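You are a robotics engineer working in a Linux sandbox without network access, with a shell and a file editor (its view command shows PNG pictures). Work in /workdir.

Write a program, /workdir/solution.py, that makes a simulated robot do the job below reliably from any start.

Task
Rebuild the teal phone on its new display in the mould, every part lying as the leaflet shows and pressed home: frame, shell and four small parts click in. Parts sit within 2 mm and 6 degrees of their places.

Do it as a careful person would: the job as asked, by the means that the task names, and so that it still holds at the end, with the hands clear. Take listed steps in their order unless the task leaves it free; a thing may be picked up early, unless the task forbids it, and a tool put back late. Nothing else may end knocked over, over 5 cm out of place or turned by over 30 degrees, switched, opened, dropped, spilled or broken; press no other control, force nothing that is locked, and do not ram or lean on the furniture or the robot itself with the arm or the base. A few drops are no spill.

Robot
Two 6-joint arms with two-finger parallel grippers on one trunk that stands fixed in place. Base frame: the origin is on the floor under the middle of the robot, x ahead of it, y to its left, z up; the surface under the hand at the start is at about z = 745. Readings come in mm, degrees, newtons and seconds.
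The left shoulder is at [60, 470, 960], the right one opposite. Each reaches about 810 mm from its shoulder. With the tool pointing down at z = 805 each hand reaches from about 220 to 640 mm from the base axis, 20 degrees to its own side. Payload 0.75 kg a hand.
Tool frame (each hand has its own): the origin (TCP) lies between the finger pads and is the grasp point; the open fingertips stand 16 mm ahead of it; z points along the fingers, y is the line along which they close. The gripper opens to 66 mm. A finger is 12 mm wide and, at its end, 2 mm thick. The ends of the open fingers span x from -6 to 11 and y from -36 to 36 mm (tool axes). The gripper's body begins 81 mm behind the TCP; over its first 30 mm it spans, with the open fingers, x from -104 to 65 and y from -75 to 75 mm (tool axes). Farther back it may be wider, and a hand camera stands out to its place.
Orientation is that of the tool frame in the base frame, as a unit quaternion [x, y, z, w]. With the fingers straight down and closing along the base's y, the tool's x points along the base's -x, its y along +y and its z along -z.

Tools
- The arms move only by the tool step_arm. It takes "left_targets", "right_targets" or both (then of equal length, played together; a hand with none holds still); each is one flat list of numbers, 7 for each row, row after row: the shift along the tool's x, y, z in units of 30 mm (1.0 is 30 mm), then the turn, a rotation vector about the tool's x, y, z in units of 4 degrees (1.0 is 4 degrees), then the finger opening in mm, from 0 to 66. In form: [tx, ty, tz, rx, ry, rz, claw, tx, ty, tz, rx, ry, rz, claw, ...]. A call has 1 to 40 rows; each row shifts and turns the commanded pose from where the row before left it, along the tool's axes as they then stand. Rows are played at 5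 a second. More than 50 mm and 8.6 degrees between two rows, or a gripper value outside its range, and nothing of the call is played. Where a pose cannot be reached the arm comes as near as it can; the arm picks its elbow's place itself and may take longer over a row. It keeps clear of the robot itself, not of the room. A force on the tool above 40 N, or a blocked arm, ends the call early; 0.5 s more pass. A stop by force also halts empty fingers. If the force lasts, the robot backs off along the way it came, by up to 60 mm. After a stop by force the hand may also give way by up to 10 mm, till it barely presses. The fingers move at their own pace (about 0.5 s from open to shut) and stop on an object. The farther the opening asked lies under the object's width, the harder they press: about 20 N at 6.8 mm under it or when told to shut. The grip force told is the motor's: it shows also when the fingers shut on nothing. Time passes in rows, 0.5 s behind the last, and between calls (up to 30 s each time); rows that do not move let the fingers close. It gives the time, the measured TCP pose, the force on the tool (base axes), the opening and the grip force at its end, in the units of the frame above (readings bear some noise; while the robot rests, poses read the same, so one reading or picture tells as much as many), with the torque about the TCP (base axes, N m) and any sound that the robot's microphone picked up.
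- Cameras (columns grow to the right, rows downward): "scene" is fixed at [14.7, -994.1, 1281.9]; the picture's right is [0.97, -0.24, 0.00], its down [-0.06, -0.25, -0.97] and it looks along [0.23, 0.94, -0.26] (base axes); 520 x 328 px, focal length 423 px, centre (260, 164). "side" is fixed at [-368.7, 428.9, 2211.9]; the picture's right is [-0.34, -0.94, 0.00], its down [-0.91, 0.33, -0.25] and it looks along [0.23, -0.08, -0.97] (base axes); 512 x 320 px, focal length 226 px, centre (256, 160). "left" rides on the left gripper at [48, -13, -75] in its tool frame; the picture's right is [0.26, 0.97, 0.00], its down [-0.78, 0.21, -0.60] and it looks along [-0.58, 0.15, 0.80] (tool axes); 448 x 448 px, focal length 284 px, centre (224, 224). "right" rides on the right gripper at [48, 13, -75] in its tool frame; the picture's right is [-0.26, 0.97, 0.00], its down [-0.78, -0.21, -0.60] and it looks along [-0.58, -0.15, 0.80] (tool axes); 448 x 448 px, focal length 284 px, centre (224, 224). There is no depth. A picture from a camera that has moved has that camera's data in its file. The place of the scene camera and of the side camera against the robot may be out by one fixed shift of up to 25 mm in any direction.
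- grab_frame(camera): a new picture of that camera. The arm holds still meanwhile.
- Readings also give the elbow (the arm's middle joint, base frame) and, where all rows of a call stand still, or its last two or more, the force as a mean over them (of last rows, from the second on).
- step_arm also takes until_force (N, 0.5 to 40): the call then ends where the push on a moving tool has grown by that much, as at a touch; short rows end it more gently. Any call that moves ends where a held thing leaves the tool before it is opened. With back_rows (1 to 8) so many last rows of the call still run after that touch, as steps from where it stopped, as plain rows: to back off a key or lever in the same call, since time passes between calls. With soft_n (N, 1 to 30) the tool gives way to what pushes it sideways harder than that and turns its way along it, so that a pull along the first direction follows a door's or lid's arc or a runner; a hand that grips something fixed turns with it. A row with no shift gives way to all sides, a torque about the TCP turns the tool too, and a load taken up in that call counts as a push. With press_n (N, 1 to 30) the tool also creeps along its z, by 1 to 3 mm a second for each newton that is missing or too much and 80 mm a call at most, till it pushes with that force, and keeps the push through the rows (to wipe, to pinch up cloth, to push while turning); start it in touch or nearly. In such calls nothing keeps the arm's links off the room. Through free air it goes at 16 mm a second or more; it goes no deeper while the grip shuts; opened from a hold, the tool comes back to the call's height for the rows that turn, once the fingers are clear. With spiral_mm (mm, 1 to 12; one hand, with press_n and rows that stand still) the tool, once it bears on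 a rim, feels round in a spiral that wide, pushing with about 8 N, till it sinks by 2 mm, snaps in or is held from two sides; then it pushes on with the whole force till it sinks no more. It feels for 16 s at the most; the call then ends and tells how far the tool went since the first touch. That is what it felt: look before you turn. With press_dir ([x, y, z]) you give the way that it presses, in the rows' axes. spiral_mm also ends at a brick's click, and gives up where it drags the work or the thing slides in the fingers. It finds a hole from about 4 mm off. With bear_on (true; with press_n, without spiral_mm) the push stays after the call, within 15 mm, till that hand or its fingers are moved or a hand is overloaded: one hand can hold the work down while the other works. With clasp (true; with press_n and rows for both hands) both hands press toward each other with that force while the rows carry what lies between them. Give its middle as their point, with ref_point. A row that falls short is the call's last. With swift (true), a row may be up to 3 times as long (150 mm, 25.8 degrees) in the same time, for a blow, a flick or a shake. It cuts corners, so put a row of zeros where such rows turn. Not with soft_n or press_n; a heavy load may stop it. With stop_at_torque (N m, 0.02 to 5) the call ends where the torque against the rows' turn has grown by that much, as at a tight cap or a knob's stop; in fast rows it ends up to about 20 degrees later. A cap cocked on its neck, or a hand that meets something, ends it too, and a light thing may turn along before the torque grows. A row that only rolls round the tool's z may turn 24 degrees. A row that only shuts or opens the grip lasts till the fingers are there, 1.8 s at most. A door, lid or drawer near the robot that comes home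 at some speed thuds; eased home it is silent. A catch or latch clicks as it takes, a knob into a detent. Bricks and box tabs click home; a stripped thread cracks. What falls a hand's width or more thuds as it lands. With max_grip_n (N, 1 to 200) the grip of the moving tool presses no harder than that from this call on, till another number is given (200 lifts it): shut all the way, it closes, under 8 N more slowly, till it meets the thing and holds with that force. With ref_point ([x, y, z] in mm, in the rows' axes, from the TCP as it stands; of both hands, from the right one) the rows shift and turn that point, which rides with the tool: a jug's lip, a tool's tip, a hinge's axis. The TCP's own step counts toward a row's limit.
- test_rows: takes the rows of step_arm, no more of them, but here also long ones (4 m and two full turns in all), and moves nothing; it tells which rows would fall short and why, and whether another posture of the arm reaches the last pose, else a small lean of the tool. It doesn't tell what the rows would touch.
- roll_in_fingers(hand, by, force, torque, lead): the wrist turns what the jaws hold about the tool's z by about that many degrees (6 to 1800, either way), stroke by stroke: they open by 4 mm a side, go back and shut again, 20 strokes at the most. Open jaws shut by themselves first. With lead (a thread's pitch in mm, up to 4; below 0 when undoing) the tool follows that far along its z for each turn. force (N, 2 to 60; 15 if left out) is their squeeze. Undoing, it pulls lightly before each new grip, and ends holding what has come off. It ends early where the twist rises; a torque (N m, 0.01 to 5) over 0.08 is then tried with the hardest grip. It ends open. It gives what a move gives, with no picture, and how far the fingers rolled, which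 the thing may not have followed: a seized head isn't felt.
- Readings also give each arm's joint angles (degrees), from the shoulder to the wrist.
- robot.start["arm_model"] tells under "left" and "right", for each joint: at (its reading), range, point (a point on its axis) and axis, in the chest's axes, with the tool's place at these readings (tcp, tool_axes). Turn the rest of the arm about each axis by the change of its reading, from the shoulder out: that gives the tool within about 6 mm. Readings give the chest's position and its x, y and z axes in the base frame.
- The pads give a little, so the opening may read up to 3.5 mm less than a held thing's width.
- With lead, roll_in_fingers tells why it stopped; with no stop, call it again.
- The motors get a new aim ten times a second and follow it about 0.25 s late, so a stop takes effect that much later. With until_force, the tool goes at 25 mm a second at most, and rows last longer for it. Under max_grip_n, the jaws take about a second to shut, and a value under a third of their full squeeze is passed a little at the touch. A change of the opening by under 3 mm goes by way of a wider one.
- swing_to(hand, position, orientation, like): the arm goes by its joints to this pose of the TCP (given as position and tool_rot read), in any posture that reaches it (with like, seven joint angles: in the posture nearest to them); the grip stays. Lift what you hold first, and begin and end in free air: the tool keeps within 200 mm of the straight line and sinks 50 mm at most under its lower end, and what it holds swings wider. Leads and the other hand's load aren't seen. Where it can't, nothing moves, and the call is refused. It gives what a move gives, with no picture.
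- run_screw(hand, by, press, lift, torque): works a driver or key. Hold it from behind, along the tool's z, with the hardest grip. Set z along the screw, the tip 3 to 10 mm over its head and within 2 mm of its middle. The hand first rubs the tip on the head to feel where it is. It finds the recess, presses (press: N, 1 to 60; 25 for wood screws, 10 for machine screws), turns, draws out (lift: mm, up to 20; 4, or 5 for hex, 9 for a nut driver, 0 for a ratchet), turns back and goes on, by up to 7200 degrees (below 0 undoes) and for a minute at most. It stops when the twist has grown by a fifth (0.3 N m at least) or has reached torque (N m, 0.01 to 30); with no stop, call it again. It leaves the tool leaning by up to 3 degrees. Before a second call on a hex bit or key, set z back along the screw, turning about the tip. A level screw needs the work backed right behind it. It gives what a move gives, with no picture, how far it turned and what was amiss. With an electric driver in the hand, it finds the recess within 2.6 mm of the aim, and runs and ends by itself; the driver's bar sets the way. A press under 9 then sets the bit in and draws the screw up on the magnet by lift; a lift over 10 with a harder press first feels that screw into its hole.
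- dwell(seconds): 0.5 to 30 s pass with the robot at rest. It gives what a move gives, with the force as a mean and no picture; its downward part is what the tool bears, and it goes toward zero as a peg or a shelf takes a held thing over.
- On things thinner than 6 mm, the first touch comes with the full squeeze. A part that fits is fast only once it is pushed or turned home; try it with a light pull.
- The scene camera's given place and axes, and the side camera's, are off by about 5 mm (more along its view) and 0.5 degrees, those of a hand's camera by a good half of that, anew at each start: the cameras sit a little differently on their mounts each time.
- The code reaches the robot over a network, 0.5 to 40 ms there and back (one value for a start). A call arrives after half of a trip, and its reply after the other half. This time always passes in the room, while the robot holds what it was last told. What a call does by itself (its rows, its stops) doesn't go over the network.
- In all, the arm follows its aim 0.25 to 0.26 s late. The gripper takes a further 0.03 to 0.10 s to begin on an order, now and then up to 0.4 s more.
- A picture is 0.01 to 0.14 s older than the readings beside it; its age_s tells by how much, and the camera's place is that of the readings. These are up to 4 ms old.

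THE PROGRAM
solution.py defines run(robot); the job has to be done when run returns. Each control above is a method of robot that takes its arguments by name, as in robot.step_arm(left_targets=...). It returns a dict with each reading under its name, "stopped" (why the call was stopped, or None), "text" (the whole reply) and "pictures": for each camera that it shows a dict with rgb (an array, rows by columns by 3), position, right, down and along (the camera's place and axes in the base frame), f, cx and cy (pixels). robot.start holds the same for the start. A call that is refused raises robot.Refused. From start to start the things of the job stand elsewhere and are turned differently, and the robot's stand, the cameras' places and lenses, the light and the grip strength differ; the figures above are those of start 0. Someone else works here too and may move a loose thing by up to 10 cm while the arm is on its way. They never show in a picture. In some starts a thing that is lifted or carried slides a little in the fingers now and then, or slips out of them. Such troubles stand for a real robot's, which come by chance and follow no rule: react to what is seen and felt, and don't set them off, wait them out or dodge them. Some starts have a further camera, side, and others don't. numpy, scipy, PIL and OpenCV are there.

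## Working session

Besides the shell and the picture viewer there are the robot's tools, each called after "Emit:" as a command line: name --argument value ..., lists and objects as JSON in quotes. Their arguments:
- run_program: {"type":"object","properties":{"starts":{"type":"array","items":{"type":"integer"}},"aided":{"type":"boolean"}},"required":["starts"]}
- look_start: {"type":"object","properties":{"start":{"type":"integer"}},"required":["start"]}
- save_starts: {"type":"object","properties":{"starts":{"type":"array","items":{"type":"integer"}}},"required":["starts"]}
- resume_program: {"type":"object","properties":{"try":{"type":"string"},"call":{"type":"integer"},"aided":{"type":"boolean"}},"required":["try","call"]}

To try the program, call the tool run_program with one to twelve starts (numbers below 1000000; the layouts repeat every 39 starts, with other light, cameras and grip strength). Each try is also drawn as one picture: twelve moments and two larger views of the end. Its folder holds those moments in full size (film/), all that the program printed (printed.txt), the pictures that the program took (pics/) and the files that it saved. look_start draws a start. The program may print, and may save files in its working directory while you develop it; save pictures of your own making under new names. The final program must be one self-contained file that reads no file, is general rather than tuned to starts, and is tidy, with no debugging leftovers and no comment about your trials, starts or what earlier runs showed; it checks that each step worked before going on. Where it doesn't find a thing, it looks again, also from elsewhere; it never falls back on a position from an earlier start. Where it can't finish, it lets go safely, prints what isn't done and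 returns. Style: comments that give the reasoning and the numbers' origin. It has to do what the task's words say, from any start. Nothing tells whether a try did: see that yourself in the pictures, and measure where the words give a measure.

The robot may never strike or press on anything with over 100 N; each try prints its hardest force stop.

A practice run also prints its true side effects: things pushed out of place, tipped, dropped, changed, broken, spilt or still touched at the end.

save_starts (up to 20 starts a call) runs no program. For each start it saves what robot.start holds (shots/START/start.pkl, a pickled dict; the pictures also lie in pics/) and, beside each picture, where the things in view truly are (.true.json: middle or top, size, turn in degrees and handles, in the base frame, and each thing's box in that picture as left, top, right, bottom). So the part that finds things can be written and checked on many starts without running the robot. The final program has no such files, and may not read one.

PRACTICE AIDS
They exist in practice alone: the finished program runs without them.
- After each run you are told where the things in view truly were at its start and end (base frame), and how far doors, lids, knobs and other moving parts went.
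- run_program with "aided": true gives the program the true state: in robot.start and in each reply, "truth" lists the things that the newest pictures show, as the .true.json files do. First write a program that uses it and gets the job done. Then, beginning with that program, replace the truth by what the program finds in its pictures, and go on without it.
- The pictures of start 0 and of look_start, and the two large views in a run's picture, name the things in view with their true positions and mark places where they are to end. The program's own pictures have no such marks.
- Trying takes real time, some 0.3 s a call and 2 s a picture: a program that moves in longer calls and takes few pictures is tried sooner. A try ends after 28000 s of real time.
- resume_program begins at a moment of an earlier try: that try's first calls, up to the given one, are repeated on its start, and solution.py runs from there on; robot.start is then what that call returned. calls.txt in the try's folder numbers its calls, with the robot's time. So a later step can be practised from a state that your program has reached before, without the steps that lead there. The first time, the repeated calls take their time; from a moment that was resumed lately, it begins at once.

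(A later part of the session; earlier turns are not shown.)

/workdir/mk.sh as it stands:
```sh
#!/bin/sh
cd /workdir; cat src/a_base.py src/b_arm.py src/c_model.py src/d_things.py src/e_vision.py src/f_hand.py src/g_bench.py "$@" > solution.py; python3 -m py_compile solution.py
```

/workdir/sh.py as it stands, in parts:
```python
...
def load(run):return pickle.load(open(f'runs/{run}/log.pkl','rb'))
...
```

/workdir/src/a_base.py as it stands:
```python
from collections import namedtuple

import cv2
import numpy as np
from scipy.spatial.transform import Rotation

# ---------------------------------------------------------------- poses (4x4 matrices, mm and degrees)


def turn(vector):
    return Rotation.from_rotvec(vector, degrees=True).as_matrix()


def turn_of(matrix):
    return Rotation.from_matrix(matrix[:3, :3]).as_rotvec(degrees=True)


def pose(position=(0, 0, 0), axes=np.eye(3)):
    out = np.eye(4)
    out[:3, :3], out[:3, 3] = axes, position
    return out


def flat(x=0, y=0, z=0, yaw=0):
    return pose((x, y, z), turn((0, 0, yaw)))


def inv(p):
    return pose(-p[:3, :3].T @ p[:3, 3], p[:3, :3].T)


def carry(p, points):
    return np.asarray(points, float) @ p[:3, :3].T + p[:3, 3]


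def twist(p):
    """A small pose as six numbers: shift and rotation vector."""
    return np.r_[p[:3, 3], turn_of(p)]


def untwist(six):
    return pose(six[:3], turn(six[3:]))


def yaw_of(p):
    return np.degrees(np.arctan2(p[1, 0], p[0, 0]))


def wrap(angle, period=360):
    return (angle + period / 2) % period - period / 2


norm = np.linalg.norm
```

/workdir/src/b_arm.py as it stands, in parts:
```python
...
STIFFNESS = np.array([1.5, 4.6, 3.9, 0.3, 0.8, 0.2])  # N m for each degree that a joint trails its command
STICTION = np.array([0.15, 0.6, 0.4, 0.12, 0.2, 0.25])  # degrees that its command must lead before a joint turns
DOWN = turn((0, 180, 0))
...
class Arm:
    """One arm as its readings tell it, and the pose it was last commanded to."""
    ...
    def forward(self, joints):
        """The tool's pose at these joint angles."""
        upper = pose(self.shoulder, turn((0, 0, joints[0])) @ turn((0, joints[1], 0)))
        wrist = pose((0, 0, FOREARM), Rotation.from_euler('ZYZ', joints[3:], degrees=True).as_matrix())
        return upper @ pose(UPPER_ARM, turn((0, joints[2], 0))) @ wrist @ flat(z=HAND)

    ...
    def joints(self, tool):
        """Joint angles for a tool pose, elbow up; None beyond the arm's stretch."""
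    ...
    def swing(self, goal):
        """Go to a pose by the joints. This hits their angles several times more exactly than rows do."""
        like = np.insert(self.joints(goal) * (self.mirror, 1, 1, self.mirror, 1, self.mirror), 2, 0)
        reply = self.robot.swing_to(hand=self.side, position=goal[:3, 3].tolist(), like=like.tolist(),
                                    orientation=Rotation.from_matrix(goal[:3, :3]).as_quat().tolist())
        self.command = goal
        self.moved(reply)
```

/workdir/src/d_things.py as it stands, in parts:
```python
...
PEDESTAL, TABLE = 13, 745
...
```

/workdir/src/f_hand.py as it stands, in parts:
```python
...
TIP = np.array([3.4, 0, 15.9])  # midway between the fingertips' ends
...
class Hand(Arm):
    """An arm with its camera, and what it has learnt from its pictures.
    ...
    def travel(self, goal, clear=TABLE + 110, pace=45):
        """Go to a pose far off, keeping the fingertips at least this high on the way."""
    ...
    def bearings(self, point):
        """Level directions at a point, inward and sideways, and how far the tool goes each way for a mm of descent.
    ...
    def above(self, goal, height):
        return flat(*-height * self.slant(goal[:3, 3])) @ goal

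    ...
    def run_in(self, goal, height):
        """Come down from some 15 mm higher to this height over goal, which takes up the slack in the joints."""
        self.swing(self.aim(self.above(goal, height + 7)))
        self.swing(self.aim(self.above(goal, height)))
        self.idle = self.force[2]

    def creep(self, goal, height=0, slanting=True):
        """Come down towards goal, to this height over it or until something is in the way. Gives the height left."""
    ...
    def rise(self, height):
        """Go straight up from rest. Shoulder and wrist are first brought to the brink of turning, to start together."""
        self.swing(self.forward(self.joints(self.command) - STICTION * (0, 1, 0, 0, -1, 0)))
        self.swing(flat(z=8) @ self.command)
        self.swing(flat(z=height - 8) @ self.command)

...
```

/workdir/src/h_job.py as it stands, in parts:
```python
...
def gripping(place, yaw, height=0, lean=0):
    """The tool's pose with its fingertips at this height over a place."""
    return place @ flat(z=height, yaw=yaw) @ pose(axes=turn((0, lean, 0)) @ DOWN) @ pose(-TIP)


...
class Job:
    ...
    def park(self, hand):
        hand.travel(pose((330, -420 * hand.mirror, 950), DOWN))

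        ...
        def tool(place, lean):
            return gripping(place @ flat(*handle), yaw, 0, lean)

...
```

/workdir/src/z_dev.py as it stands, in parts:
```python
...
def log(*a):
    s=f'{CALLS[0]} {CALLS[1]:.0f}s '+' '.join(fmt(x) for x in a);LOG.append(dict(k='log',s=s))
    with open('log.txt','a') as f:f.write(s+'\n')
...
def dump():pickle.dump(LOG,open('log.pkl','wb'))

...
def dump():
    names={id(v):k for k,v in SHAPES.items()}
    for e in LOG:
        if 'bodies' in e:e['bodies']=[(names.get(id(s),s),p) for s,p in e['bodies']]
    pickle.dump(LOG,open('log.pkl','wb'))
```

```bash
cd /workdir; cat runs/024_start2/log.txt | cut -c1-220
```

```text
167 167s touch frame (0, 0) [1.47 1.64 -3.64 -0.36 0.54 0.29] [1.90 2.50 7.20]
168 168s   press 3 [1.78 1.83 -3.41 -0.53 0.86 0.21] [3.60 4.90 11.6]
170 169s   eased [1.17 1.63 -4.13 -0.27 0.63 -0.36] [-0.50 -1.10 -0.40]
176 179s fix modules 9 0.95 429 [-2.37 -0.14 0.26 -0.27 -0.20 0.12] sd [0.05 0.07 0.09 0.09 0.06 0.02]
176 179s measure vib 1.00 40 [0.12 0.04 -0.00 0.00 -0.00 0.00]
179 180s fix modules 9 0.88 228 [-0.10 0.07 0.13 0.10 -0.09 0.05] sd [0.05 0.05 0.12 0.10 0.10 0.03]
179 180s measure vib 1.00 40 [0.06 0.01 -0.00 0.00 -0.00 -0.00]
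187 186s at part vib [0.27 0.72 0.92 0.48 -0.02 -0.40]
189 188s fix modules 9 0.81 150 [0.07 -0.08 0.40 0.03 -0.07 -0.03] sd [0.05 0.02 0.13 0.12 0.12 0.04]
189 188s measure vib 0.82 14 [-0.06 -0.50 0.00 0.00 0.00 0.00]
189 188s gripped -1.20 [0.20 0.20 1.17 0.48 -0.07 -0.45]
192 191s risen [-1.83 -1.42 27.1]
194 194s fix mould 9 0.28 58 [0.35 -2.10 -0.46 -0.20 -0.09 0.60] sd [0.15 0.26 0.35 0.15 0.15 0.15]
194 194s nowatch
197 195s fix mould 9 0.24 50 [0.13 1.62 3.05 -0.13 0.17 0.00] sd [0.10 0.16 0.15 0.16 0.16 0.15]
197 195s nowatch
202 199s down vib (1.3, 0) [0.35 1.43 2.51 0.12 0.19 -0.05] [1.60 3.30 7.30]
203 216s TEXT ['the right tool went since the first touch: [0.4, 1.1, -1.0]'] None
203 216s spiral [-0.60 1.87 1.43 0.46 0.66 0.60] [3.90 8.80 8.80] 7.20
205 217s relaxed [-0.43 1.73 1.72 0.38 0.75 0.52] [0.70 -0.80 3.80]
206 217s fix mould 9 0.46 59 [1.15 -2.51 1.95 -0.07 0.07 0.52] sd [0.07 0.08 0.16 0.15 0.15 0.14]
206 217s nowatch
211 221s fix mould 9 0.57 115 [0.66 -3.22 2.21 -0.02 0.16 1.19] sd [0.13 0.12 0.20 0.13 0.15 0.12]
214 222s fix mould 9 0.48 97 [-0.24 -0.80 1.13 -0.40 0.05 0.81] sd [0.08 0.08 0.16 0.13 0.15 0.13]
214 222s nowatch
222 228s down vib (0, 1.3) [-0.75 1.82 0.17 -0.18 0.69 0.87] [0.60 -0.30 6.00]
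223 245s TEXT ['the right tool went since the first touch: [0.1, 0.3, -0.9]'] None
223 245s spiral [-1.18 2.01 -0.71 0.00 0.52 -0.59] [-1.00 -3.40 7.50] 7.20
225 246s relaxed [-1.20 2.05 -0.58 0.08 0.27 -0.68] [0.60 0.40 3.30]
226 246s fix mould 9 0.54 72 [0.18 1.49 0.75 -0.00 0.14 -0.03] sd [0.07 0.11 0.14 0.15 0.15 0.14]
226 246s nowatch
231 250s fix mould 9 0.63 130 [-0.36 -1.73 0.91 0.04 0.17 0.23] sd [0.12 0.10 0.16 0.13 0.15 0.12]
234 252s fix mould 9 0.58 117 [-0.26 -0.04 0.33 -0.35 0.12 0.10] sd [0.07 0.08 0.14 0.11 0.15 0.11]
246 261s down vib (-1, -1) [-1.72 -1.37 -0.63 0.49 1.82 0.23] [-0.60 -0.70 4.40]
247 278s TEXT ['the right tool went since the first touch: [0.6, -0.1, -0.5]'] None
247 278s spiral [-1.99 -0.71 -1.32 0.58 1.74 -1.40] [-2.50 -6.70 5.80] 7.20
249 279s relaxed [-1.38 -1.01 -0.98 0.58 1.41 -1.57] [-1.10 -1.50 0.10]
250 279s fix mould 9 0.52 70 [0.08 0.35 -0.26 -0.02 0.05 -0.88] sd [0.07 0.09 0.13 0.15 0.16 0.13]
250 279s nowatch
256 284s fix mould 9 0.52 138 [0.10 0.12 -0.67 -0.00 0.04 -0.96] sd [0.08 0.08 0.12 0.11 0.15 0.10]
256 284s TROUBLE Trouble('the mould is not where it was')
```

View /workdir/runs/024_start2/film.png

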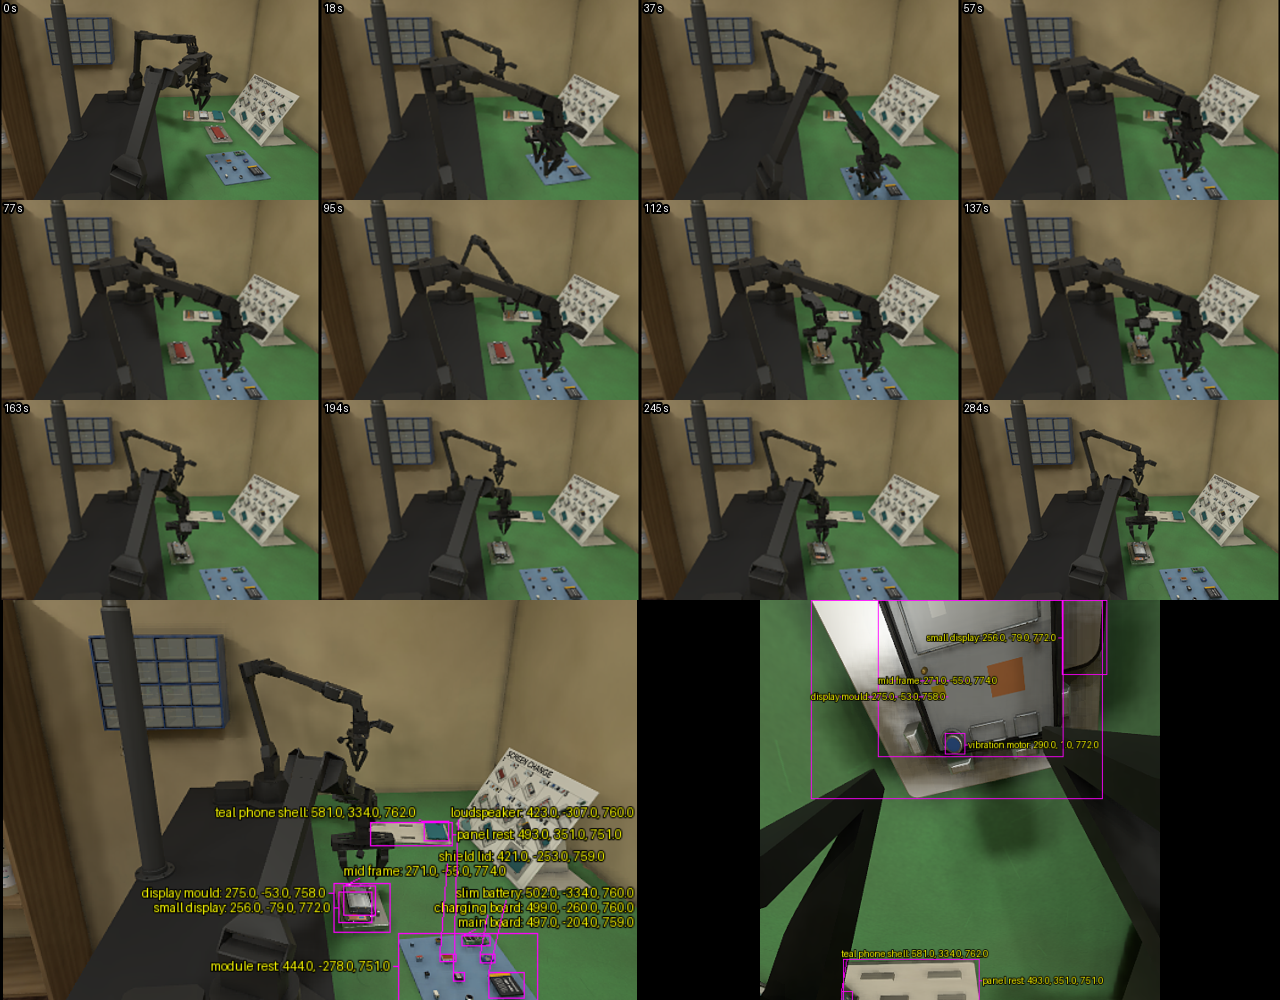

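```bash
cd /workdir; ls runs/024_start2 runs/024_start2/pics | head -40; ls runs/024_start2/film; diff <(head -161 runs/023_start2/calls.txt) <(head -161 runs/024_start2/calls.txt) | head; cat runs/024_start2/printed.txt | head
```

```text
runs/024_start2:
calls.txt
film
film.png
log.pkl
log.txt
pics
printed.txt
solution.py

runs/024_start2/pics:
185_right.json
185_right.png
202_right.json
202_right.png
205_right.json
205_right.png
216_right.json
216_right.png
222_right.json
222_right.png
225_right.json
225_right.png
235_right.json
235_right.png
240_right.json
240_right.png
243_right.json
243_right.png
257_right.json
257_right.png
262_right.json
262_right.png
265_right.json
265_right.png
283_right.json
283_right.png
289_right.json
289_right.png
00_0s.png
01_18s.png
02_37s.png
03_57s.png
04_77s.png
05_95s.png
06_112s.png
07_137s.png
08_163s.png
09_194s.png
10_245s.png
11_284s.png
36c36
< 36 36.6 s step_arm
---
> 36 36.5 s step_arm
41,42c41,42
< 41 42.8 s step_arm
< 42 42.8 s grab_frame
---
> 41 42.7 s step_arm
> 42 42.7 s grab_frame
```

```bash
cd /workdir; python3 -c "
import cv2,numpy as np
ims=[cv2.imread(f'runs/024_start2/film/{n}.png') for n in ('05_95s','06_112s','07_137s','08_163s')]
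print(ims[0].shape)
h,w=ims[0].shape[:2]
ims=[cv2.resize(i[int(.45*h):int(.9*h),int(.48*w):int(.72*w)],None,fx=2.2*520/w,fy=2.2*520/w,interpolation=cv2.INTER_CUBIC) for i in ims]
cv2.imwrite('v/a.png',np.hstack(ims))"; diff <(head -161 runs/023_start2/calls.txt) <(head -161 runs/024_start2/calls.txt) | grep -c '^<'; paste <(head -161 runs/023_start2/calls.txt) <(head -161 runs/024_start2/calls.txt) | awk 'NR%10==0'
```

```text
(400, 640, 3)
81
10 7.2 s grab_frame	10 7.2 s grab_frame
20 20.4 s step_arm	20 20.4 s step_arm
30 29.4 s swing_to	30 29.4 s swing_to
40 40.8 s step_arm	40 40.8 s step_arm
50 53.0 s swing_to	50 53.0 s swing_to
60 66.6 s step_arm	60 66.6 s step_arm
70 77.0 s grab_frame	70 77.1 s grab_frame
80 86.9 s swing_to	80 87.0 s swing_to
90 94.5 s swing_to	90 94.6 s swing_to
100 104.8 s swing_to	100 104.8 s swing_to
110 112.0 s swing_to	110 112.1 s swing_to
120 120.7 s grab_frame	120 120.8 s grab_frame
130 128.1 s swing_to	130 128.2 s swing_to
140 138.6 s grab_frame	140 138.5 s grab_frame
150 145.6 s grab_frame	150 145.4 s grab_frame
160 158.3 s step_arm	160 158.3 s step_arm
```

View /workdir/v/a.png

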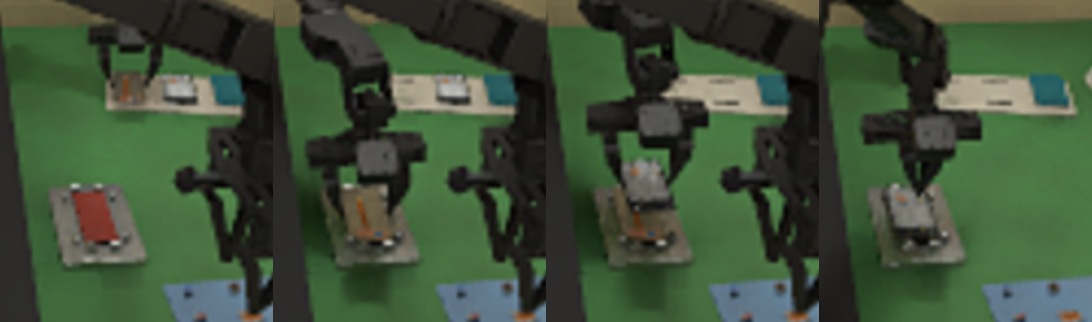

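```bash
cd /workdir
cat > x6.py <<'EOF'
def steer(self, goal, drop, comp, gain=1.0):
    gearing = self.gearing(self.joints(self.pose) + self.bias, self.tip)
    want = np.r_[(carry(goal, TIP) - self.tip)[:2]*gain, -drop, turn_of(goal @ inv(self.tool))[2]]
    step = np.zeros(6)
    step[[1,3,4,5]] = np.linalg.solve(gearing[[0,1,2,5]][:, [1,3,4,5]], want)
    step[1] = max(step[1], 0) if drop else 0
    step[3:] *= np.abs(step[3:]) > (0.04, 0.035, 0.15)
    sense = np.where(step, np.sign(step), self.sense)
    step += comp * STICTION * (sense - self.sense)
    self.sense = sense
    self.swing(self.forward(self.joints(self.command) + step))
Hand.steer=steer
def run(robot):
  try:
    J=Job(robot);rng=np.random.default_rng(1)
    for H in (J.left,J.right):H.swing(pose((350, -400 * H.mirror, 950), DOWN))
    for H in (J.right,J.left):
      for k in range(16):
        goal=gripping(flat(285+rng.uniform(-20,20),-45+rng.uniform(-55,55)*(H is J.right),TABLE+60,-90),(180,90,0)[k%3] if H is J.right else 0)
        H.travel(H.above(goal,32),TABLE+45);H.run_in(goal,14)
        def err():
            ways=H.bearings(H.tip)[0];e=H.tip-carry(goal,TIP);return np.r_[ways@e,e[2],turn_of(H.tool@inv(goal))[2]]
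        mode=k%4;tr=[]
        if mode==0:
            H.creep(goal)
        else:
            H.creep(goal,7)
            H.swing(H.forward(H.joints(H.command)-STICTION*(H.mirror,0,1,0,0,0)));H.sense=np.array([0,1,0,0,-1,0.])
            tr.append(err())
            for _ in range(14):
                e=err();left=e[2]
                if left<0.35:break
                drop=np.clip(0.45*left,0.8,3)
                if mode==3 and left<3.5 and norm(e[:2])>0.25:drop=0
                H.steer(goal,drop,0.7 if mode>1 else 0.35);tr.append(err())
        log('RES',H.side,mode,err(),len(tr))
        if k<8:
            for t in tr:log('   ',t)
        H.rise(25)
      J.park(H)
  except Trouble as e:log('TROUBLE',repr(e))
  finally:dump()
EOF
./mk.sh src/h_job.py src/z_dev.py x6.py
```

```text
(no output)
```

Emit:
run_program --starts '[2,0]'

```text
start 2: the program ran to its end; ended at 470 s after 547 calls; force stops 0; side effects: none; picture: runs/025_start2/film.png
truly, at the start (base frame, mm): small display middle [404.0, 367.0, 759.0], turned -100.0 degrees; earpiece middle [425.0, -142.0, 760.0], turned -83.0 degrees; selfie camera middle [431.0, -187.0, 760.0], turned -83.0 degrees; vibration motor middle [420.0, -96.0, 760.0], turned -83.0 degrees; main board middle [554.0, -86.0, 759.0], turned -83.0 degrees; charging board middle [560.0, -141.0, 760.0], turned -83.0 degrees; headphone jack middle [437.0, -239.0, 760.0], turned -83.0 degrees; slim battery middle [569.0, -215.0, 760.0], turned -83.0 degrees; mid frame middle [493.0, 351.0, 760.0], turned -100.0 degrees; main camera middle [475.0, -89.0, 760.0], turned -83.0 degrees; shield lid middle [482.0, -141.0, 759.0], turned -83.0 degrees; loudspeaker middle [488.0, -194.0, 760.0], turned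 -83.0 degrees; teal phone shell middle [581.0, 334.0, 762.0], turned -100.0 degrees; module rest middle [507.0, -164.0, 751.0], turned -83.0 degrees; display mould middle [510.0, 105.0, 758.0], turned -90.0 degrees; panel rest middle [493.0, 351.0, 751.0], turned -100.0 degrees
truly, at the end (base frame, mm): small display middle [404.0, 367.0, 759.0], turned -100.0 degrees; main board middle [554.0, -86.0, 759.0], turned -83.0 degrees; charging board middle [560.0, -141.0, 760.0], turned -83.0 degrees; slim battery middle [569.0, -215.0, 760.0], turned -83.0 degrees; mid frame middle [493.0, 351.0, 760.0], turned -100.0 degrees; teal phone shell middle [581.0, 334.0, 762.0], turned -100.0 degrees; panel rest middle [493.0, 351.0, 751.0], turned -100.0 degrees; module rest middle [507.0, -164.0, 751.0], turned -83.0 degrees; display mould middle [510.0, 105.0, 758.0], turned -90.0 degrees; red phone middle [650.0, -675.0, 785.0], turned -90.0 degrees

start 0: the program ran to its end; ended at 478 s after 546 calls; force stops 0; side effects: none; picture: runs/025_start0/film.png
truly, at the start (base frame, mm): small display middle [418.0, 302.0, 759.0], turned -89.0 degrees; earpiece middle [405.0, -158.0, 760.0], turned -66.0 degrees; selfie camera middle [424.0, -200.0, 760.0], turned -66.0 degrees; vibration motor middle [387.0, -116.0, 760.0], turned -66.0 degrees; main board middle [511.0, -67.0, 759.0], turned -66.0 degrees; charging board middle [534.0, -118.0, 760.0], turned -66.0 degrees; headphone jack middle [445.0, -247.0, 760.0], turned -66.0 degrees; slim battery middle [564.0, -185.0, 760.0], turned -66.0 degrees; mid frame middle [508.0, 303.0, 760.0], turned -89.0 degrees; main camera middle [438.0, -93.0, 760.0], turned -66.0 degrees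; shield lid middle [459.0, -141.0, 759.0], turned -66.0 degrees; loudspeaker middle [481.0, -190.0, 760.0], turned -66.0 degrees; teal phone shell middle [598.0, 305.0, 762.0], turned -89.0 degrees; camera glass middle [502.0, -237.0, 759.0], turned -66.0 degrees; module rest middle [490.0, -155.0, 751.0], turned -66.0 degrees; panel rest middle [508.0, 303.0, 751.0], turned -89.0 degrees
truly, at the end (base frame, mm): small display middle [418.0, 302.0, 759.0], turned -89.0 degrees; main board middle [511.0, -67.0, 759.0], turned -66.0 degrees; headphone jack middle [445.0, -247.0, 760.0], turned -66.0 degrees; slim battery middle [564.0, -185.0, 760.0], turned -66.0 degrees; mid frame middle [508.0, 303.0, 760.0], turned -89.0 degrees; shield lid middle [459.0, -141.0, 759.0], turned -66.0 degrees; loudspeaker middle [481.0, -190.0, 760.0], turned -66.0 degrees; teal phone shell middle [598.0, 305.0, 762.0], turned -89.0 degrees; panel rest middle [508.0, 303.0, 751.0], turned -89.0 degrees; module rest middle [490.0, -155.0, 751.0], turned -66.0 degrees; display mould middle [510.0, 105.0, 758.0], turned -90.0 degrees; red phone middle [650.0, -675.0, 785.0], turned -90.0 degrees
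```

```bash
cd /workdir; for s in 2 0; do grep RES runs/025_start$s/log.txt | cut -d' ' -f4- | sort -s -k2,2 | paste - - ; echo; done; head -62 runs/025_start2/log.txt | cut -d' ' -f3- | paste - - - 
```

```text
right 0 [1.37 -0.89 -2.09 0.16] 0	right 0 [-0.43 0.60 0.18 -0.34] 0
right 0 [0.01 0.44 0.08 -0.16] 0	right 0 [0.51 0.09 0.15 0.16] 0
left 0 [-0.45 0.66 0.20 -0.00] 0	left 0 [-0.59 -0.14 0.26 -0.49] 0
left 0 [0.52 0.31 -0.83 0.16] 0	left 0 [-0.37 0.56 0.19 0.16] 0
right 1 [-2.00 0.16 0.21 0.23] 6	right 1 [0.81 0.49 -0.43 0.32] 6
right 1 [0.93 -0.08 0.20 0.16] 5	right 1 [1.45 0.72 0.24 -0.11] 4
left 1 [0.96 0.62 -0.55 -0.00] 8	left 1 [0.89 -0.48 -0.07 0.16] 5
left 1 [0.94 0.27 -0.54 -0.32] 9	left 1 [-0.23 -0.07 0.21 -0.16] 8
right 2 [0.16 0.33 -0.46 -0.08] 5	right 2 [0.18 1.01 0.35 -0.16] 4
right 2 [0.37 0.14 -0.06 0.11] 5	right 2 [0.01 0.33 0.06 0.16] 6
left 2 [0.51 0.01 0.01 -0.00] 8	left 2 [-0.12 0.09 -0.11 -0.00] 6
left 2 [0.85 0.51 -0.98 -0.00] 10	left 2 [-0.67 -0.28 -1.12 -0.08] 8
right 3 [-1.68 -0.28 1.61 -0.00] 15	right 3 [1.67 -0.61 0.92 -0.34] 15
right 3 [0.56 -0.38 -0.06 -0.32] 6	right 3 [1.55 1.09 -0.19 -0.16] 14
left 3 [1.81 -0.22 0.26 -0.00] 5	left 3 [-0.40 -0.22 -0.49 -0.16] 13
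left 3 [-1.25 -0.35 0.20 0.32] 7	left 3 [-0.68 -0.03 1.92 -0.32] 15

right 0 [0.18 -0.15 0.30 0.16] 0	right 0 [-0.20 0.03 -0.23 -0.57] 0
right 0 [0.24 0.71 -0.34 -0.16] 0	right 0 [-0.18 0.28 -0.06 0.40] 0
left 0 [0.61 0.08 0.20 0.16] 0	left 0 [-0.23 -0.30 0.28 -0.49] 0
left 0 [1.26 0.57 -1.81 -0.32] 0	left 0 [0.38 0.41 -0.99 -0.00] 0
right 1 [-0.77 -0.36 0.32 -0.23] 8	right 1 [1.23 0.28 -0.15 -0.00] 6
right 1 [0.80 -0.48 -0.40 -0.08] 5	right 1 [0.78 -0.54 -0.09 -0.23] 5
left 1 [0.06 -0.04 0.01 -0.00] 11	left 1 [-0.76 0.01 -2.20 -0.16] 7
left 1 [1.64 0.41 -0.35 -0.00] 4	left 1 [0.72 -0.69 0.01 -0.16] 8
right 2 [1.11 0.04 -0.70 -0.16] 5	right 2 [1.42 0.14 -1.23 -0.00] 7
right 2 [0.26 1.05 -0.45 -0.11] 5	right 2 [1.61 -0.36 -0.05 0.32] 7
left 2 [-0.18 0.10 -0.30 0.16] 9	left 2 [0.70 0.30 -0.17 0.32] 4
left 2 [-0.72 0.08 -0.30 -0.16] 13	left 2 [2.31 -0.52 0.23 0.16] 7
right 3 [1.59 1.30 0.65 0.16] 15	right 3 [-1.20 -0.28 -0.21 -0.00] 7
right 3 [1.16 -0.08 0.26 0.16] 5	right 3 [-0.29 0.12 0.27 0.08] 15
left 3 [-0.58 0.75 -0.18 0.40] 15	left 3 [0.77 0.37 -0.96 0.16] 10
left 3 [-1.48 0.68 0.20 -0.00] 14	left 3 [1.39 0.77 0.34 -0.16] 3

RES right 0 [1.37 -0.89 -2.09 0.16] 0	RES right 1 [-2.00 0.16 0.21 0.23] 6	    [-2.75 -1.57 7.07 -0.00]
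    [-0.60 0.55 7.32 0.00]	    [-1.91 0.55 7.22 -0.00]	    [0.61 -1.01 3.41 0.23]
    [2.27 -0.11 0.44 0.11]	    [-2.00 0.16 0.21 0.23]	RES right 2 [0.16 0.33 -0.46 -0.08] 5
    [-1.76 -1.15 5.87 -0.16]	    [-1.44 0.63 5.18 -0.16]	    [0.98 -0.36 2.43 0.16]
    [0.92 0.66 0.63 0.16]	    [0.16 0.33 -0.46 -0.08]	RES right 3 [-1.68 -0.28 1.61 -0.00] 15
    [-2.13 -1.40 6.01 -0.32]	    [0.82 -0.41 3.45 0.16]	    [-0.37 -0.33 3.13 0.16]
    [-0.31 0.01 3.03 0.16]	    [1.23 0.26 2.85 -0.00]	    [-0.52 0.45 2.73 -0.32]
    [0.41 -0.12 2.55 0.16]	    [0.02 -0.20 2.25 0.49]	    [-1.39 0.18 2.32 -0.40]
    [-0.64 -0.00 2.13 0.16]	    [0.74 0.01 1.95 0.16]	    [0.53 0.04 1.95 -0.16]
    [0.53 0.04 1.85 -0.16]	    [0.51 0.05 1.55 0.16]	    [-1.68 -0.28 1.61 -0.00]
RES right 0 [-0.43 0.60 0.18 -0.34] 0	RES right 1 [0.81 0.49 -0.43 0.32] 6	    [-1.47 -1.50 5.09 -0.00]
    [-2.03 -1.20 5.00 -0.08]	    [0.26 0.26 2.78 0.32]	    [0.50 0.22 1.37 -0.32]
    [-0.85 0.24 1.09 -0.16]	    [0.81 0.49 -0.43 0.32]	RES right 2 [0.18 1.01 0.35 -0.16] 4
    [-2.86 -1.67 6.60 -0.00]	    [-0.80 -0.61 5.33 -0.16]	    [0.02 -0.21 3.34 -0.00]
    [0.18 1.01 0.35 -0.16]	RES right 3 [1.67 -0.61 0.92 -0.34] 15	    [-1.03 -1.15 5.18 -0.23]
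    [0.11 -0.17 3.39 -0.34]	    [0.34 0.12 1.51 -0.23]	    [-2.85 -0.03 1.59 0.23]
    [0.11 1.46 1.23 0.11]	    [0.34 0.98 1.12 -0.11]	    [0.33 -1.56 1.09 -0.11]
    [0.59 -0.58 1.11 -0.00]	    [0.66 -0.50 1.11 -0.00]	    [-0.12 1.25 1.13 0.00]
    [-0.49 -0.36 0.91 0.11]	    [0.39 0.01 0.91 -0.34]	    [-0.82 0.15 0.91 0.11]
    [-0.37 -0.45 1.10 0.46]	    [1.67 -0.61 0.92 -0.34]	RES right 0 [0.01 0.44 0.08 -0.16] 0
RES right 1 [0.93 -0.08 0.20 0.16] 5	RES right 2 [0.37 0.14 -0.06 0.11] 5	
```

```bash
cd /workdir; cat > t.py <<'EOF'
from dev import *
L=pickle.load(open(f'runs/{sys.argv[1]}/log.pkl','rb'))
class R: start={'chest position':[0,0,959.9]}
def arm(side):
    a=Arm.__new__(Arm);a.side=side;a.mirror=1 if side=='right' else -1;a.shoulder=np.array([60,-470*a.mirror,959.9]);return a
prev=None
for e in L:
    if e['k']=='arm' and int(sys.argv[2])<=e['n']<=int(sys.argv[3]):
        a=arm(e['h']);c=a.joints(e['cmd']);q=a.joints(e['pose'])
        if prev is not None:print(e['n'],f"{e['t']:.1f}",'dc',c-prev[0],'dq',q-prev[1],'lag',c-q)
        prev=c,q
EOF
grep -n RES runs/025_start2/log.txt | head -8 | cut -c1-60; python3 t.py 025_start2 56 76 | sed 's/  */ /g'
```

```text
1:10 12s RES right 0 [1.37 -0.89 -2.09 0.16] 0
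2:28 28s RES right 1 [-2.00 0.16 0.21 0.23] 6
9:45 43s RES right 2 [0.16 0.33 -0.46 -0.08] 5
15:70 66s RES right 3 [-1.68 -0.28 1.61 -0.00] 15
31:82 78s RES right 0 [-0.43 0.60 0.18 -0.34] 0
32:98 92s RES right 1 [0.81 0.49 -0.43 0.32] 6
39:111 107s RES right 2 [0.18 1.01 0.35 -0.16] 4
44:139 130s RES right 3 [1.67 -0.61 0.92 -0.34] 15
57 56.8 dc [ 0. 0.32 0. 0.51 0.62 -0.71] dq [ 0.03 0.24 0.13 0.24 0.41 -0.57] lag [-0.06 -0.37 -0.53 0.21 0.1 -0.22]
58 57.5 dc [ 0. 0. 0. 0.12 -0.5 0. ] dq [-0.01 0.07 -0.06 0.06 -0.26 -0.04] lag [-0.05 -0.44 -0.47 0.28 -0.14 -0.18]
59 58.3 dc [0. 0. 0. 0.1 0.38 0. ] dq [-0.01 -0.02 0.06 0.13 -0.07 -0.07] lag [-0.04 -0.42 -0.52 0.25 0.3 -0.11]
60 59.0 dc [ 0. 0. 0. -0. 0.08 0.52] dq [ 0.02 0.06 -0.07 0.01 0.48 0.18] lag [-0.06 -0.49 -0.46 0.24 -0.1 0.22]
61 59.8 dc [ 0. 0. 0. -0.24 -0.6 -0. ] dq [-0.04 0.06 -0.09 0.15 -0.36 0.21] lag [-0.03 -0.54 -0.37 -0.16 -0.34 0.01]
62 60.5 dc [ 0. 0. 0. -0.13 0.42 -0.61] dq [ 0.01 0.04 -0.03 -0.19 0.27 -0.39] lag [-0.03 -0.58 -0.34 -0.1 -0.19 -0.21]
63 61.2 dc [ 0. 0. 0. 0. -0.39 -0. ] dq [ 0.06 0.04 -0.01 -0.16 -0.11 -0.19] lag [-0.09 -0.62 -0.33 0.06 -0.47 -0.02]
64 62.0 dc [ 0. 0.12 0. 0.22 -0.09 0.81] dq [-0.02 -0.02 0.01 0.16 -0.38 0.79] lag [-0.07 -0.48 -0.34 0.12 -0.18 -0. ]
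65 62.7 dc [ 0. -0. -0. -0.22 0.65 -0.73] dq [-0.04 0.03 -0.01 0.06 0.2 -0.64] lag [-0.03 -0.52 -0.33 -0.16 0.27 -0.09]
66 63.5 dc [ 0. -0. 0. -0. 0.17 0.51] dq [ 0.07 -0.03 0.11 -0.18 0.2 0.16] lag [-0.1 -0.48 -0.44 0.02 0.23 0.26]
67 64.2 dc [ 0. 0. -0. 0. -0.48 0.16] dq [ 0. 0.04 -0.07 0. 0.03 0.32] lag [-0.1 -0.52 -0.37 0.02 -0.28 0.1 ]
68 64.9 dc [ 0. -0. 0. 0. -0.14 -0.51] dq [ 0. 0.01 0. 0. -0.01 -0. ] lag [-0.1 -0.53 -0.37 0.02 -0.4 -0.41]
69 65.6 dc [ 0. 0. -0. 0. -0.14 -0.16] dq [-0.04 0.01 0.04 0.12 -0.09 -0.43] lag [-0.05 -0.54 -0.41 -0.1 -0.45 -0.14]
70 66.4 dc [ 0. -0. 0. 0. -0.14 0.52] dq [-0.02 -0.01 -0.01 -0.04 -0.57 0.16] lag [-0.03 -0.53 -0.41 -0.06 -0.02 0.23]
71 67.1 dc [-0. -0.6 -0. 0. 0.2 -0. ] dq [ 0.01 0.07 -0.14 0.01 0.55 0.17] lag [-0.04 -1.19 -0.27 -0.07 -0.37 0.06]
72 67.8 dc [ 0. -0.72 -0.41 -0. 1.13 0. ] dq [ 0.02 -0.03 -0.09 -0.05 0.84 0.05] lag [-0.06 -1.89 -0.59 -0.03 -0.08 0.02]
73 68.6 dc [ 0. -1.44 -1.01 -0. 2.46 0.01] dq [-0.01 -1.18 -1.07 0.06 2.47 -0.03] lag [-0.05 -2.15 -0.54 -0.09 -0.09 0.06]
74 71.9 dc [-2.76 -7.85 10.72 -0.29 -4.69 87.21] dq [-2.52 -8.21 10.32 -0.42 -4.83 87.4 ] lag [-0.29 -1.79 -0.14 0.04 0.05 -0.13]
75 72.7 dc [ 0.04 0.88 1.93 0.13 -1.92 0.08] dq [-0.16 0.06 1.81 0.04 -1.71 -0.18] lag [-0.09 -0.97 -0.02 0.13 -0.16 0.13]
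76 73.4 dc [ 0.38 1.19 1.05 0.09 -1.51 0.45] dq [ 0.09 0.55 1.06 0.11 -1.55 0.49] lag [ 0.2 -0.34 -0.03 0.12 -0.13 0.09]
```

```bash
cd /workdir; cat > t.py <<'EOF'
from dev import *
L=pickle.load(open(f'runs/{sys.argv[1]}/log.pkl','rb'))
calls={int(l.split()[0]):l.split()[3] for l in open(f'runs/{sys.argv[1]}/calls.txt')}
def arm(side):
    a=Arm.__new__(Arm);a.side=side;a.mirror=1 if side=='right' else -1;a.shoulder=np.array([60,-470*a.mirror,959.9]);return a
prev=None;D=[]
for e in L:
    if e['k']=='arm' and e['h']=='right' and e['n']>3:
        a=arm(e['h']);c=a.joints(e['cmd']);q=a.joints(e['pose'])
        G=a.gearing(q,e['pose'][:3,3]);tau=-(G[:3].T@e['F']*180/np.pi/1000+G[3:].T@e['M'])
        if calls[e['n']]=='swing_to':D.append(np.r_[c-q,tau])
        if prev is not None and int(sys.argv[2])<=e['n']<=int(sys.argv[3]):print(e['n'],'dc',(c-prev[0])[3:],'dq',(q-prev[1])[3:],'lag',(c-q)[3:],'tau/K',(tau/STIFFNESS)[3:])
        prev=c,q
D=np.array(D)
for j in range(6):
    p=np.polyfit(D[:,j],D[:,6+j],1);r=D[:,6+j]-np.polyval(p,D[:,j]);print(j,p,'res',r.std(),'in deg',r.std()/STIFFNESS[j],'lag sd',D[:,j].std(),'tau sd/K',D[:,6+j].std()/STIFFNESS[j])
EOF
python3 t.py 025_start2 56 76 | sed 's/  */ /g'
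```

```text
56 dc [0. 0. 0.] dq [-0. -0.12 -0.03] lag [-0.06 -0.12 -0.09] tau/K [ 0.03 -0.39 -0.15]
57 dc [ 0.51 0.62 -0.71] dq [ 0.24 0.41 -0.57] lag [ 0.21 0.1 -0.22] tau/K [ 0.32 -1.14 0.25]
58 dc [ 0.12 -0.5 0. ] dq [ 0.06 -0.26 -0.04] lag [ 0.28 -0.14 -0.18] tau/K [ 0.29 -0.29 -0.05]
59 dc [0.1 0.38 0. ] dq [ 0.13 -0.07 -0.07] lag [ 0.25 0.3 -0.11] tau/K [ 0.05 -0.28 0.05]
60 dc [-0. 0.08 0.52] dq [0.01 0.48 0.18] lag [ 0.24 -0.1 0.22] tau/K [ 0.5 -1.49 0.15]
61 dc [-0.24 -0.6 -0. ] dq [ 0.15 -0.36 0.21] lag [-0.16 -0.34 0.01] tau/K [ 0.16 -1.09 0.24]
62 dc [-0.13 0.42 -0.61] dq [-0.19 0.27 -0.39] lag [-0.1 -0.19 -0.21] tau/K [-0.33 -1.63 -0.09]
63 dc [ 0. -0.39 -0. ] dq [-0.16 -0.11 -0.19] lag [ 0.06 -0.47 -0.02] tau/K [-0.03 -0.86 -0. ]
64 dc [ 0.22 -0.09 0.81] dq [ 0.16 -0.38 0.79] lag [ 0.12 -0.18 -0. ] tau/K [-0.35 -0.72 -0. ]
65 dc [-0.22 0.65 -0.73] dq [ 0.06 0.2 -0.64] lag [-0.16 0.27 -0.09] tau/K [0.43 0.14 0.05]
66 dc [-0. 0.17 0.51] dq [-0.18 0.2 0.16] lag [0.02 0.23 0.26] tau/K [ 0.68 -0.63 0.35]
67 dc [ 0. -0.48 0.16] dq [0. 0.03 0.32] lag [ 0.02 -0.28 0.1 ] tau/K [-0.67 -0.48 -0.05]
68 dc [ 0. -0.14 -0.51] dq [ 0. -0.01 -0. ] lag [ 0.02 -0.4 -0.41] tau/K [ 0.19 -1.03 -0.1 ]
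69 dc [ 0. -0.14 -0.16] dq [ 0.12 -0.09 -0.43] lag [-0.1 -0.45 -0.14] tau/K [-0.48 -1.55 -0.3 ]
70 dc [ 0. -0.14 0.52] dq [-0.04 -0.57 0.16] lag [-0.06 -0.02 0.23] tau/K [ 0.39 -0.51 -0.05]
71 dc [ 0. 0.2 -0. ] dq [0.01 0.55 0.17] lag [-0.07 -0.37 0.06] tau/K [-0.4 -0.88 -0.04]
72 dc [-0. 1.13 0. ] dq [-0.05 0.84 0.05] lag [-0.03 -0.08 0.02] tau/K [ 0.4 0.33 -0.04]
73 dc [-0. 2.46 0.01] dq [ 0.06 2.47 -0.03] lag [-0.09 -0.09 0.06] tau/K [-0.28 0.52 -0.04]
74 dc [-0.29 -4.69 87.21] dq [-0.42 -4.83 87.4 ] lag [ 0.04 0.05 -0.13] tau/K [ 0.09 1.89 -0. ]
75 dc [ 0.13 -1.92 0.08] dq [ 0.04 -1.71 -0.18] lag [ 0.13 -0.16 0.13] tau/K [0.55 1.04 0. ]
76 dc [ 0.09 -1.51 0.45] dq [ 0.11 -1.55 0.49] lag [ 0.12 -0.13 0.09] tau/K [0.78 0.22 0.15]
0 [ 0.27 -0.01] res 0.24171383558545048 in deg 0.16114255705696698 lag sd 0.10196258667974376 tau sd/K 0.16215227299455046
1 [1.24 1.14] res 0.6066613547263198 in deg 0.13188290320137389 lag sd 0.5535769249500162 tau sd/K 0.19916750792246235
2 [2.4 0.8] res 0.8611009203061799 in deg 0.22079510777081537 lag sd 0.2839500231350797 tau sd/K 0.2814034436115921
3 [0.18 0.02] res 0.09859543409969733 in deg 0.3286514469989911 lag sd 0.17081031421781673 tau sd/K 0.344559458719569
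4 [ 0.46 -0.04] res 0.6274194065083665 in deg 0.784274258135458 lag sd 0.24808244962761528 tau sd/K 0.7970927579291649
5 [0.02 0.01] res 0.03240726979978087 in deg 0.16203634899890434 lag sd 0.20092220328624888 tau sd/K 0.16373563857575796
```

```bash
cd /workdir
cat ba.py
```

```text
from dev import *
import scipy.sparse as sp, scipy.sparse.linalg as sl
FIX={'modules':'LW','panels':'LW','mould':'LW'}
def ba(REG,groups,names,its=(4,3,2,2),FIX=FIX,hide=lambda v,r:rough_hide(v,r['h'])):
  for reach in its:
    keys={};I=[];J=[];V=[];B=[];n=0;pri={}
    def col(k,s):
        pri[k]=s;return keys.setdefault(k,len(keys))
    shares=[]
    for ri,r in enumerate(REG):
        G=groups(r);v=View(r['pic'],r['cam']);hide(v,r)
        bodies=[(SHAPES[k],p) for k,p in G];al=range(len(G))
        piv=r['cam']@flat(0,0,100)
        m,sh,c,d=align(v,bodies,al,piv,[3,3,3,2,2,2],[reach+3,reach]);v.camera=r['cam']=inv(m)@v.camera;r['share']=sh;shares.append(sh)
        if sh<.55:continue
        e=Edges(v,bodies,al,reach);f,w=e.match(np.zeros(len(e.points)),reach/3)
        w=np.sqrt(w)/.4;rows=n+np.arange(len(f));n+=len(f);B.append(f*w)
        def add(rw,c,val):I.append(rw);J.append(np.full(len(rw),c));V.append(val)
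        S=e.slopes(v,piv)
        for k in range(6):add(rows,col(('c',ri,k),3),S[:,k]*w)
        num=0
        for k,p in G:
            S=e.slopes(v,p)[:,:3]*w[:,None]
            for si,s in enumerate(SHAPES[k]):
                num+=1;q=e.slab==num
                if not q.any() or k not in names:continue
                nl=e.rows[q,3:6]@p[:3,:3];pl=carry(inv(p),e.points[q]);g=(S[q]*nl).sum(1);foot=e.rows[q,6]>0
                inner=((pl[:,:2]-s.plan[:2])*nl[:,:2]).sum(1)<0;sg=np.where(inner,-1,1)
                fx=FIX.get(k,'') if si==0 else ''
                if si>0:
                    add(rows[q],col((k,si,'x'),1),S[q,0]);add(rows[q],col((k,si,'y'),1),S[q,1])
                if s.plan[4]*2==s.plan[2]: add(rows[q],col((k,si,'D'),1),g*.5*sg)
                else:
                    if 'L' not in fx:add(rows[q],col((k,si,'L'),1),g*.5*sg*abs(nl[:,0]))
                    if 'W' not in fx:add(rows[q],col((k,si,'W'),1),g*.5*sg*abs(nl[:,1]))
                    if s.plan[4]:add(rows[q],col((k,si,'r'),1),g*sg*(1-abs(nl[:,0])-abs(nl[:,1])))
                if s.wall:add(rows[q],col((k,si,'w'),.5),g*inner)
                add(rows[q],col((k,'z',s.z1),1),S[q,2]*~foot)
                if s.z0:add(rows[q],col((k,'z',s.z0),1),S[q,2]*foot)
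    A=sp.csr_matrix((np.concatenate(V),(np.concatenate(I),np.concatenate(J))),shape=(n,len(keys)))
    H=(A.T@A).toarray()+np.diag([1/pri[k]**2 for k in keys]);x=np.linalg.solve(H,A.T@np.concatenate(B));sd=np.sqrt(np.diag(np.linalg.inv(H)))
    g=lambda *k:x[keys[k]] if k in keys else 0
    for k in names:
        new=[]
        for si,s in enumerate(SHAPES[k]):
            X,Y,L,W,R=s.plan
            if (k,si,'D') in keys:L=W=L+g(k,si,'D');R=L/2
            new.append(Slab(X+g(k,si,'x'),Y+g(k,si,'y'),L+g(k,si,'L'),W+g(k,si,'W'),max(R+g(k,si,'r'),0),s.z0+g(k,'z',s.z0),s.z1+g(k,'z',s.z1),s.top,s.side,s.wall+g(k,si,'w'),s.edges))
        SHAPES[k]=new
    print('share',np.mean(shares).round(3),np.min(shares).round(2),n,flush=True)
  for k in names:
    print(k,' | '.join(' '.join(f'{a:.2f}' for a in s.plan)+f' z {s.z0:.2f} {s.z1:.2f}'+(f' w{s.wall:.2f}' if s.wall else '') for s in SHAPES[k] if s.edges))
def groups(r):
    n=r['n']
    if n=='mould':return [(n,np.eye(4))]
    return [(n,np.eye(4))]+[(k,flat(*xy,13)) for k,xy in (PL if n=='modules' else PP).items()]
if __name__=='__main__':
    REG=pickle.load(open('reg.pkl','rb'))
    for r in REG:
        if r['n']!='modules' and r['share']<.62 or r['i']==55 and r['n']=='panels':
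            tip=inv(r['P'])@pose(r['p']);r['cam']=tip@untwist([-2,0,4,-.3,0,2.8] if r['n']=='panels' else [0,0,0,0,0,2.4])@inv(tip)@inv(r['P'])@View(r['pic']).told
    ba(REG,groups,list(SHAPES),its=(5,4,3,2,2))
    pickle.dump(REG,open('reg2.pkl','wb'))
```

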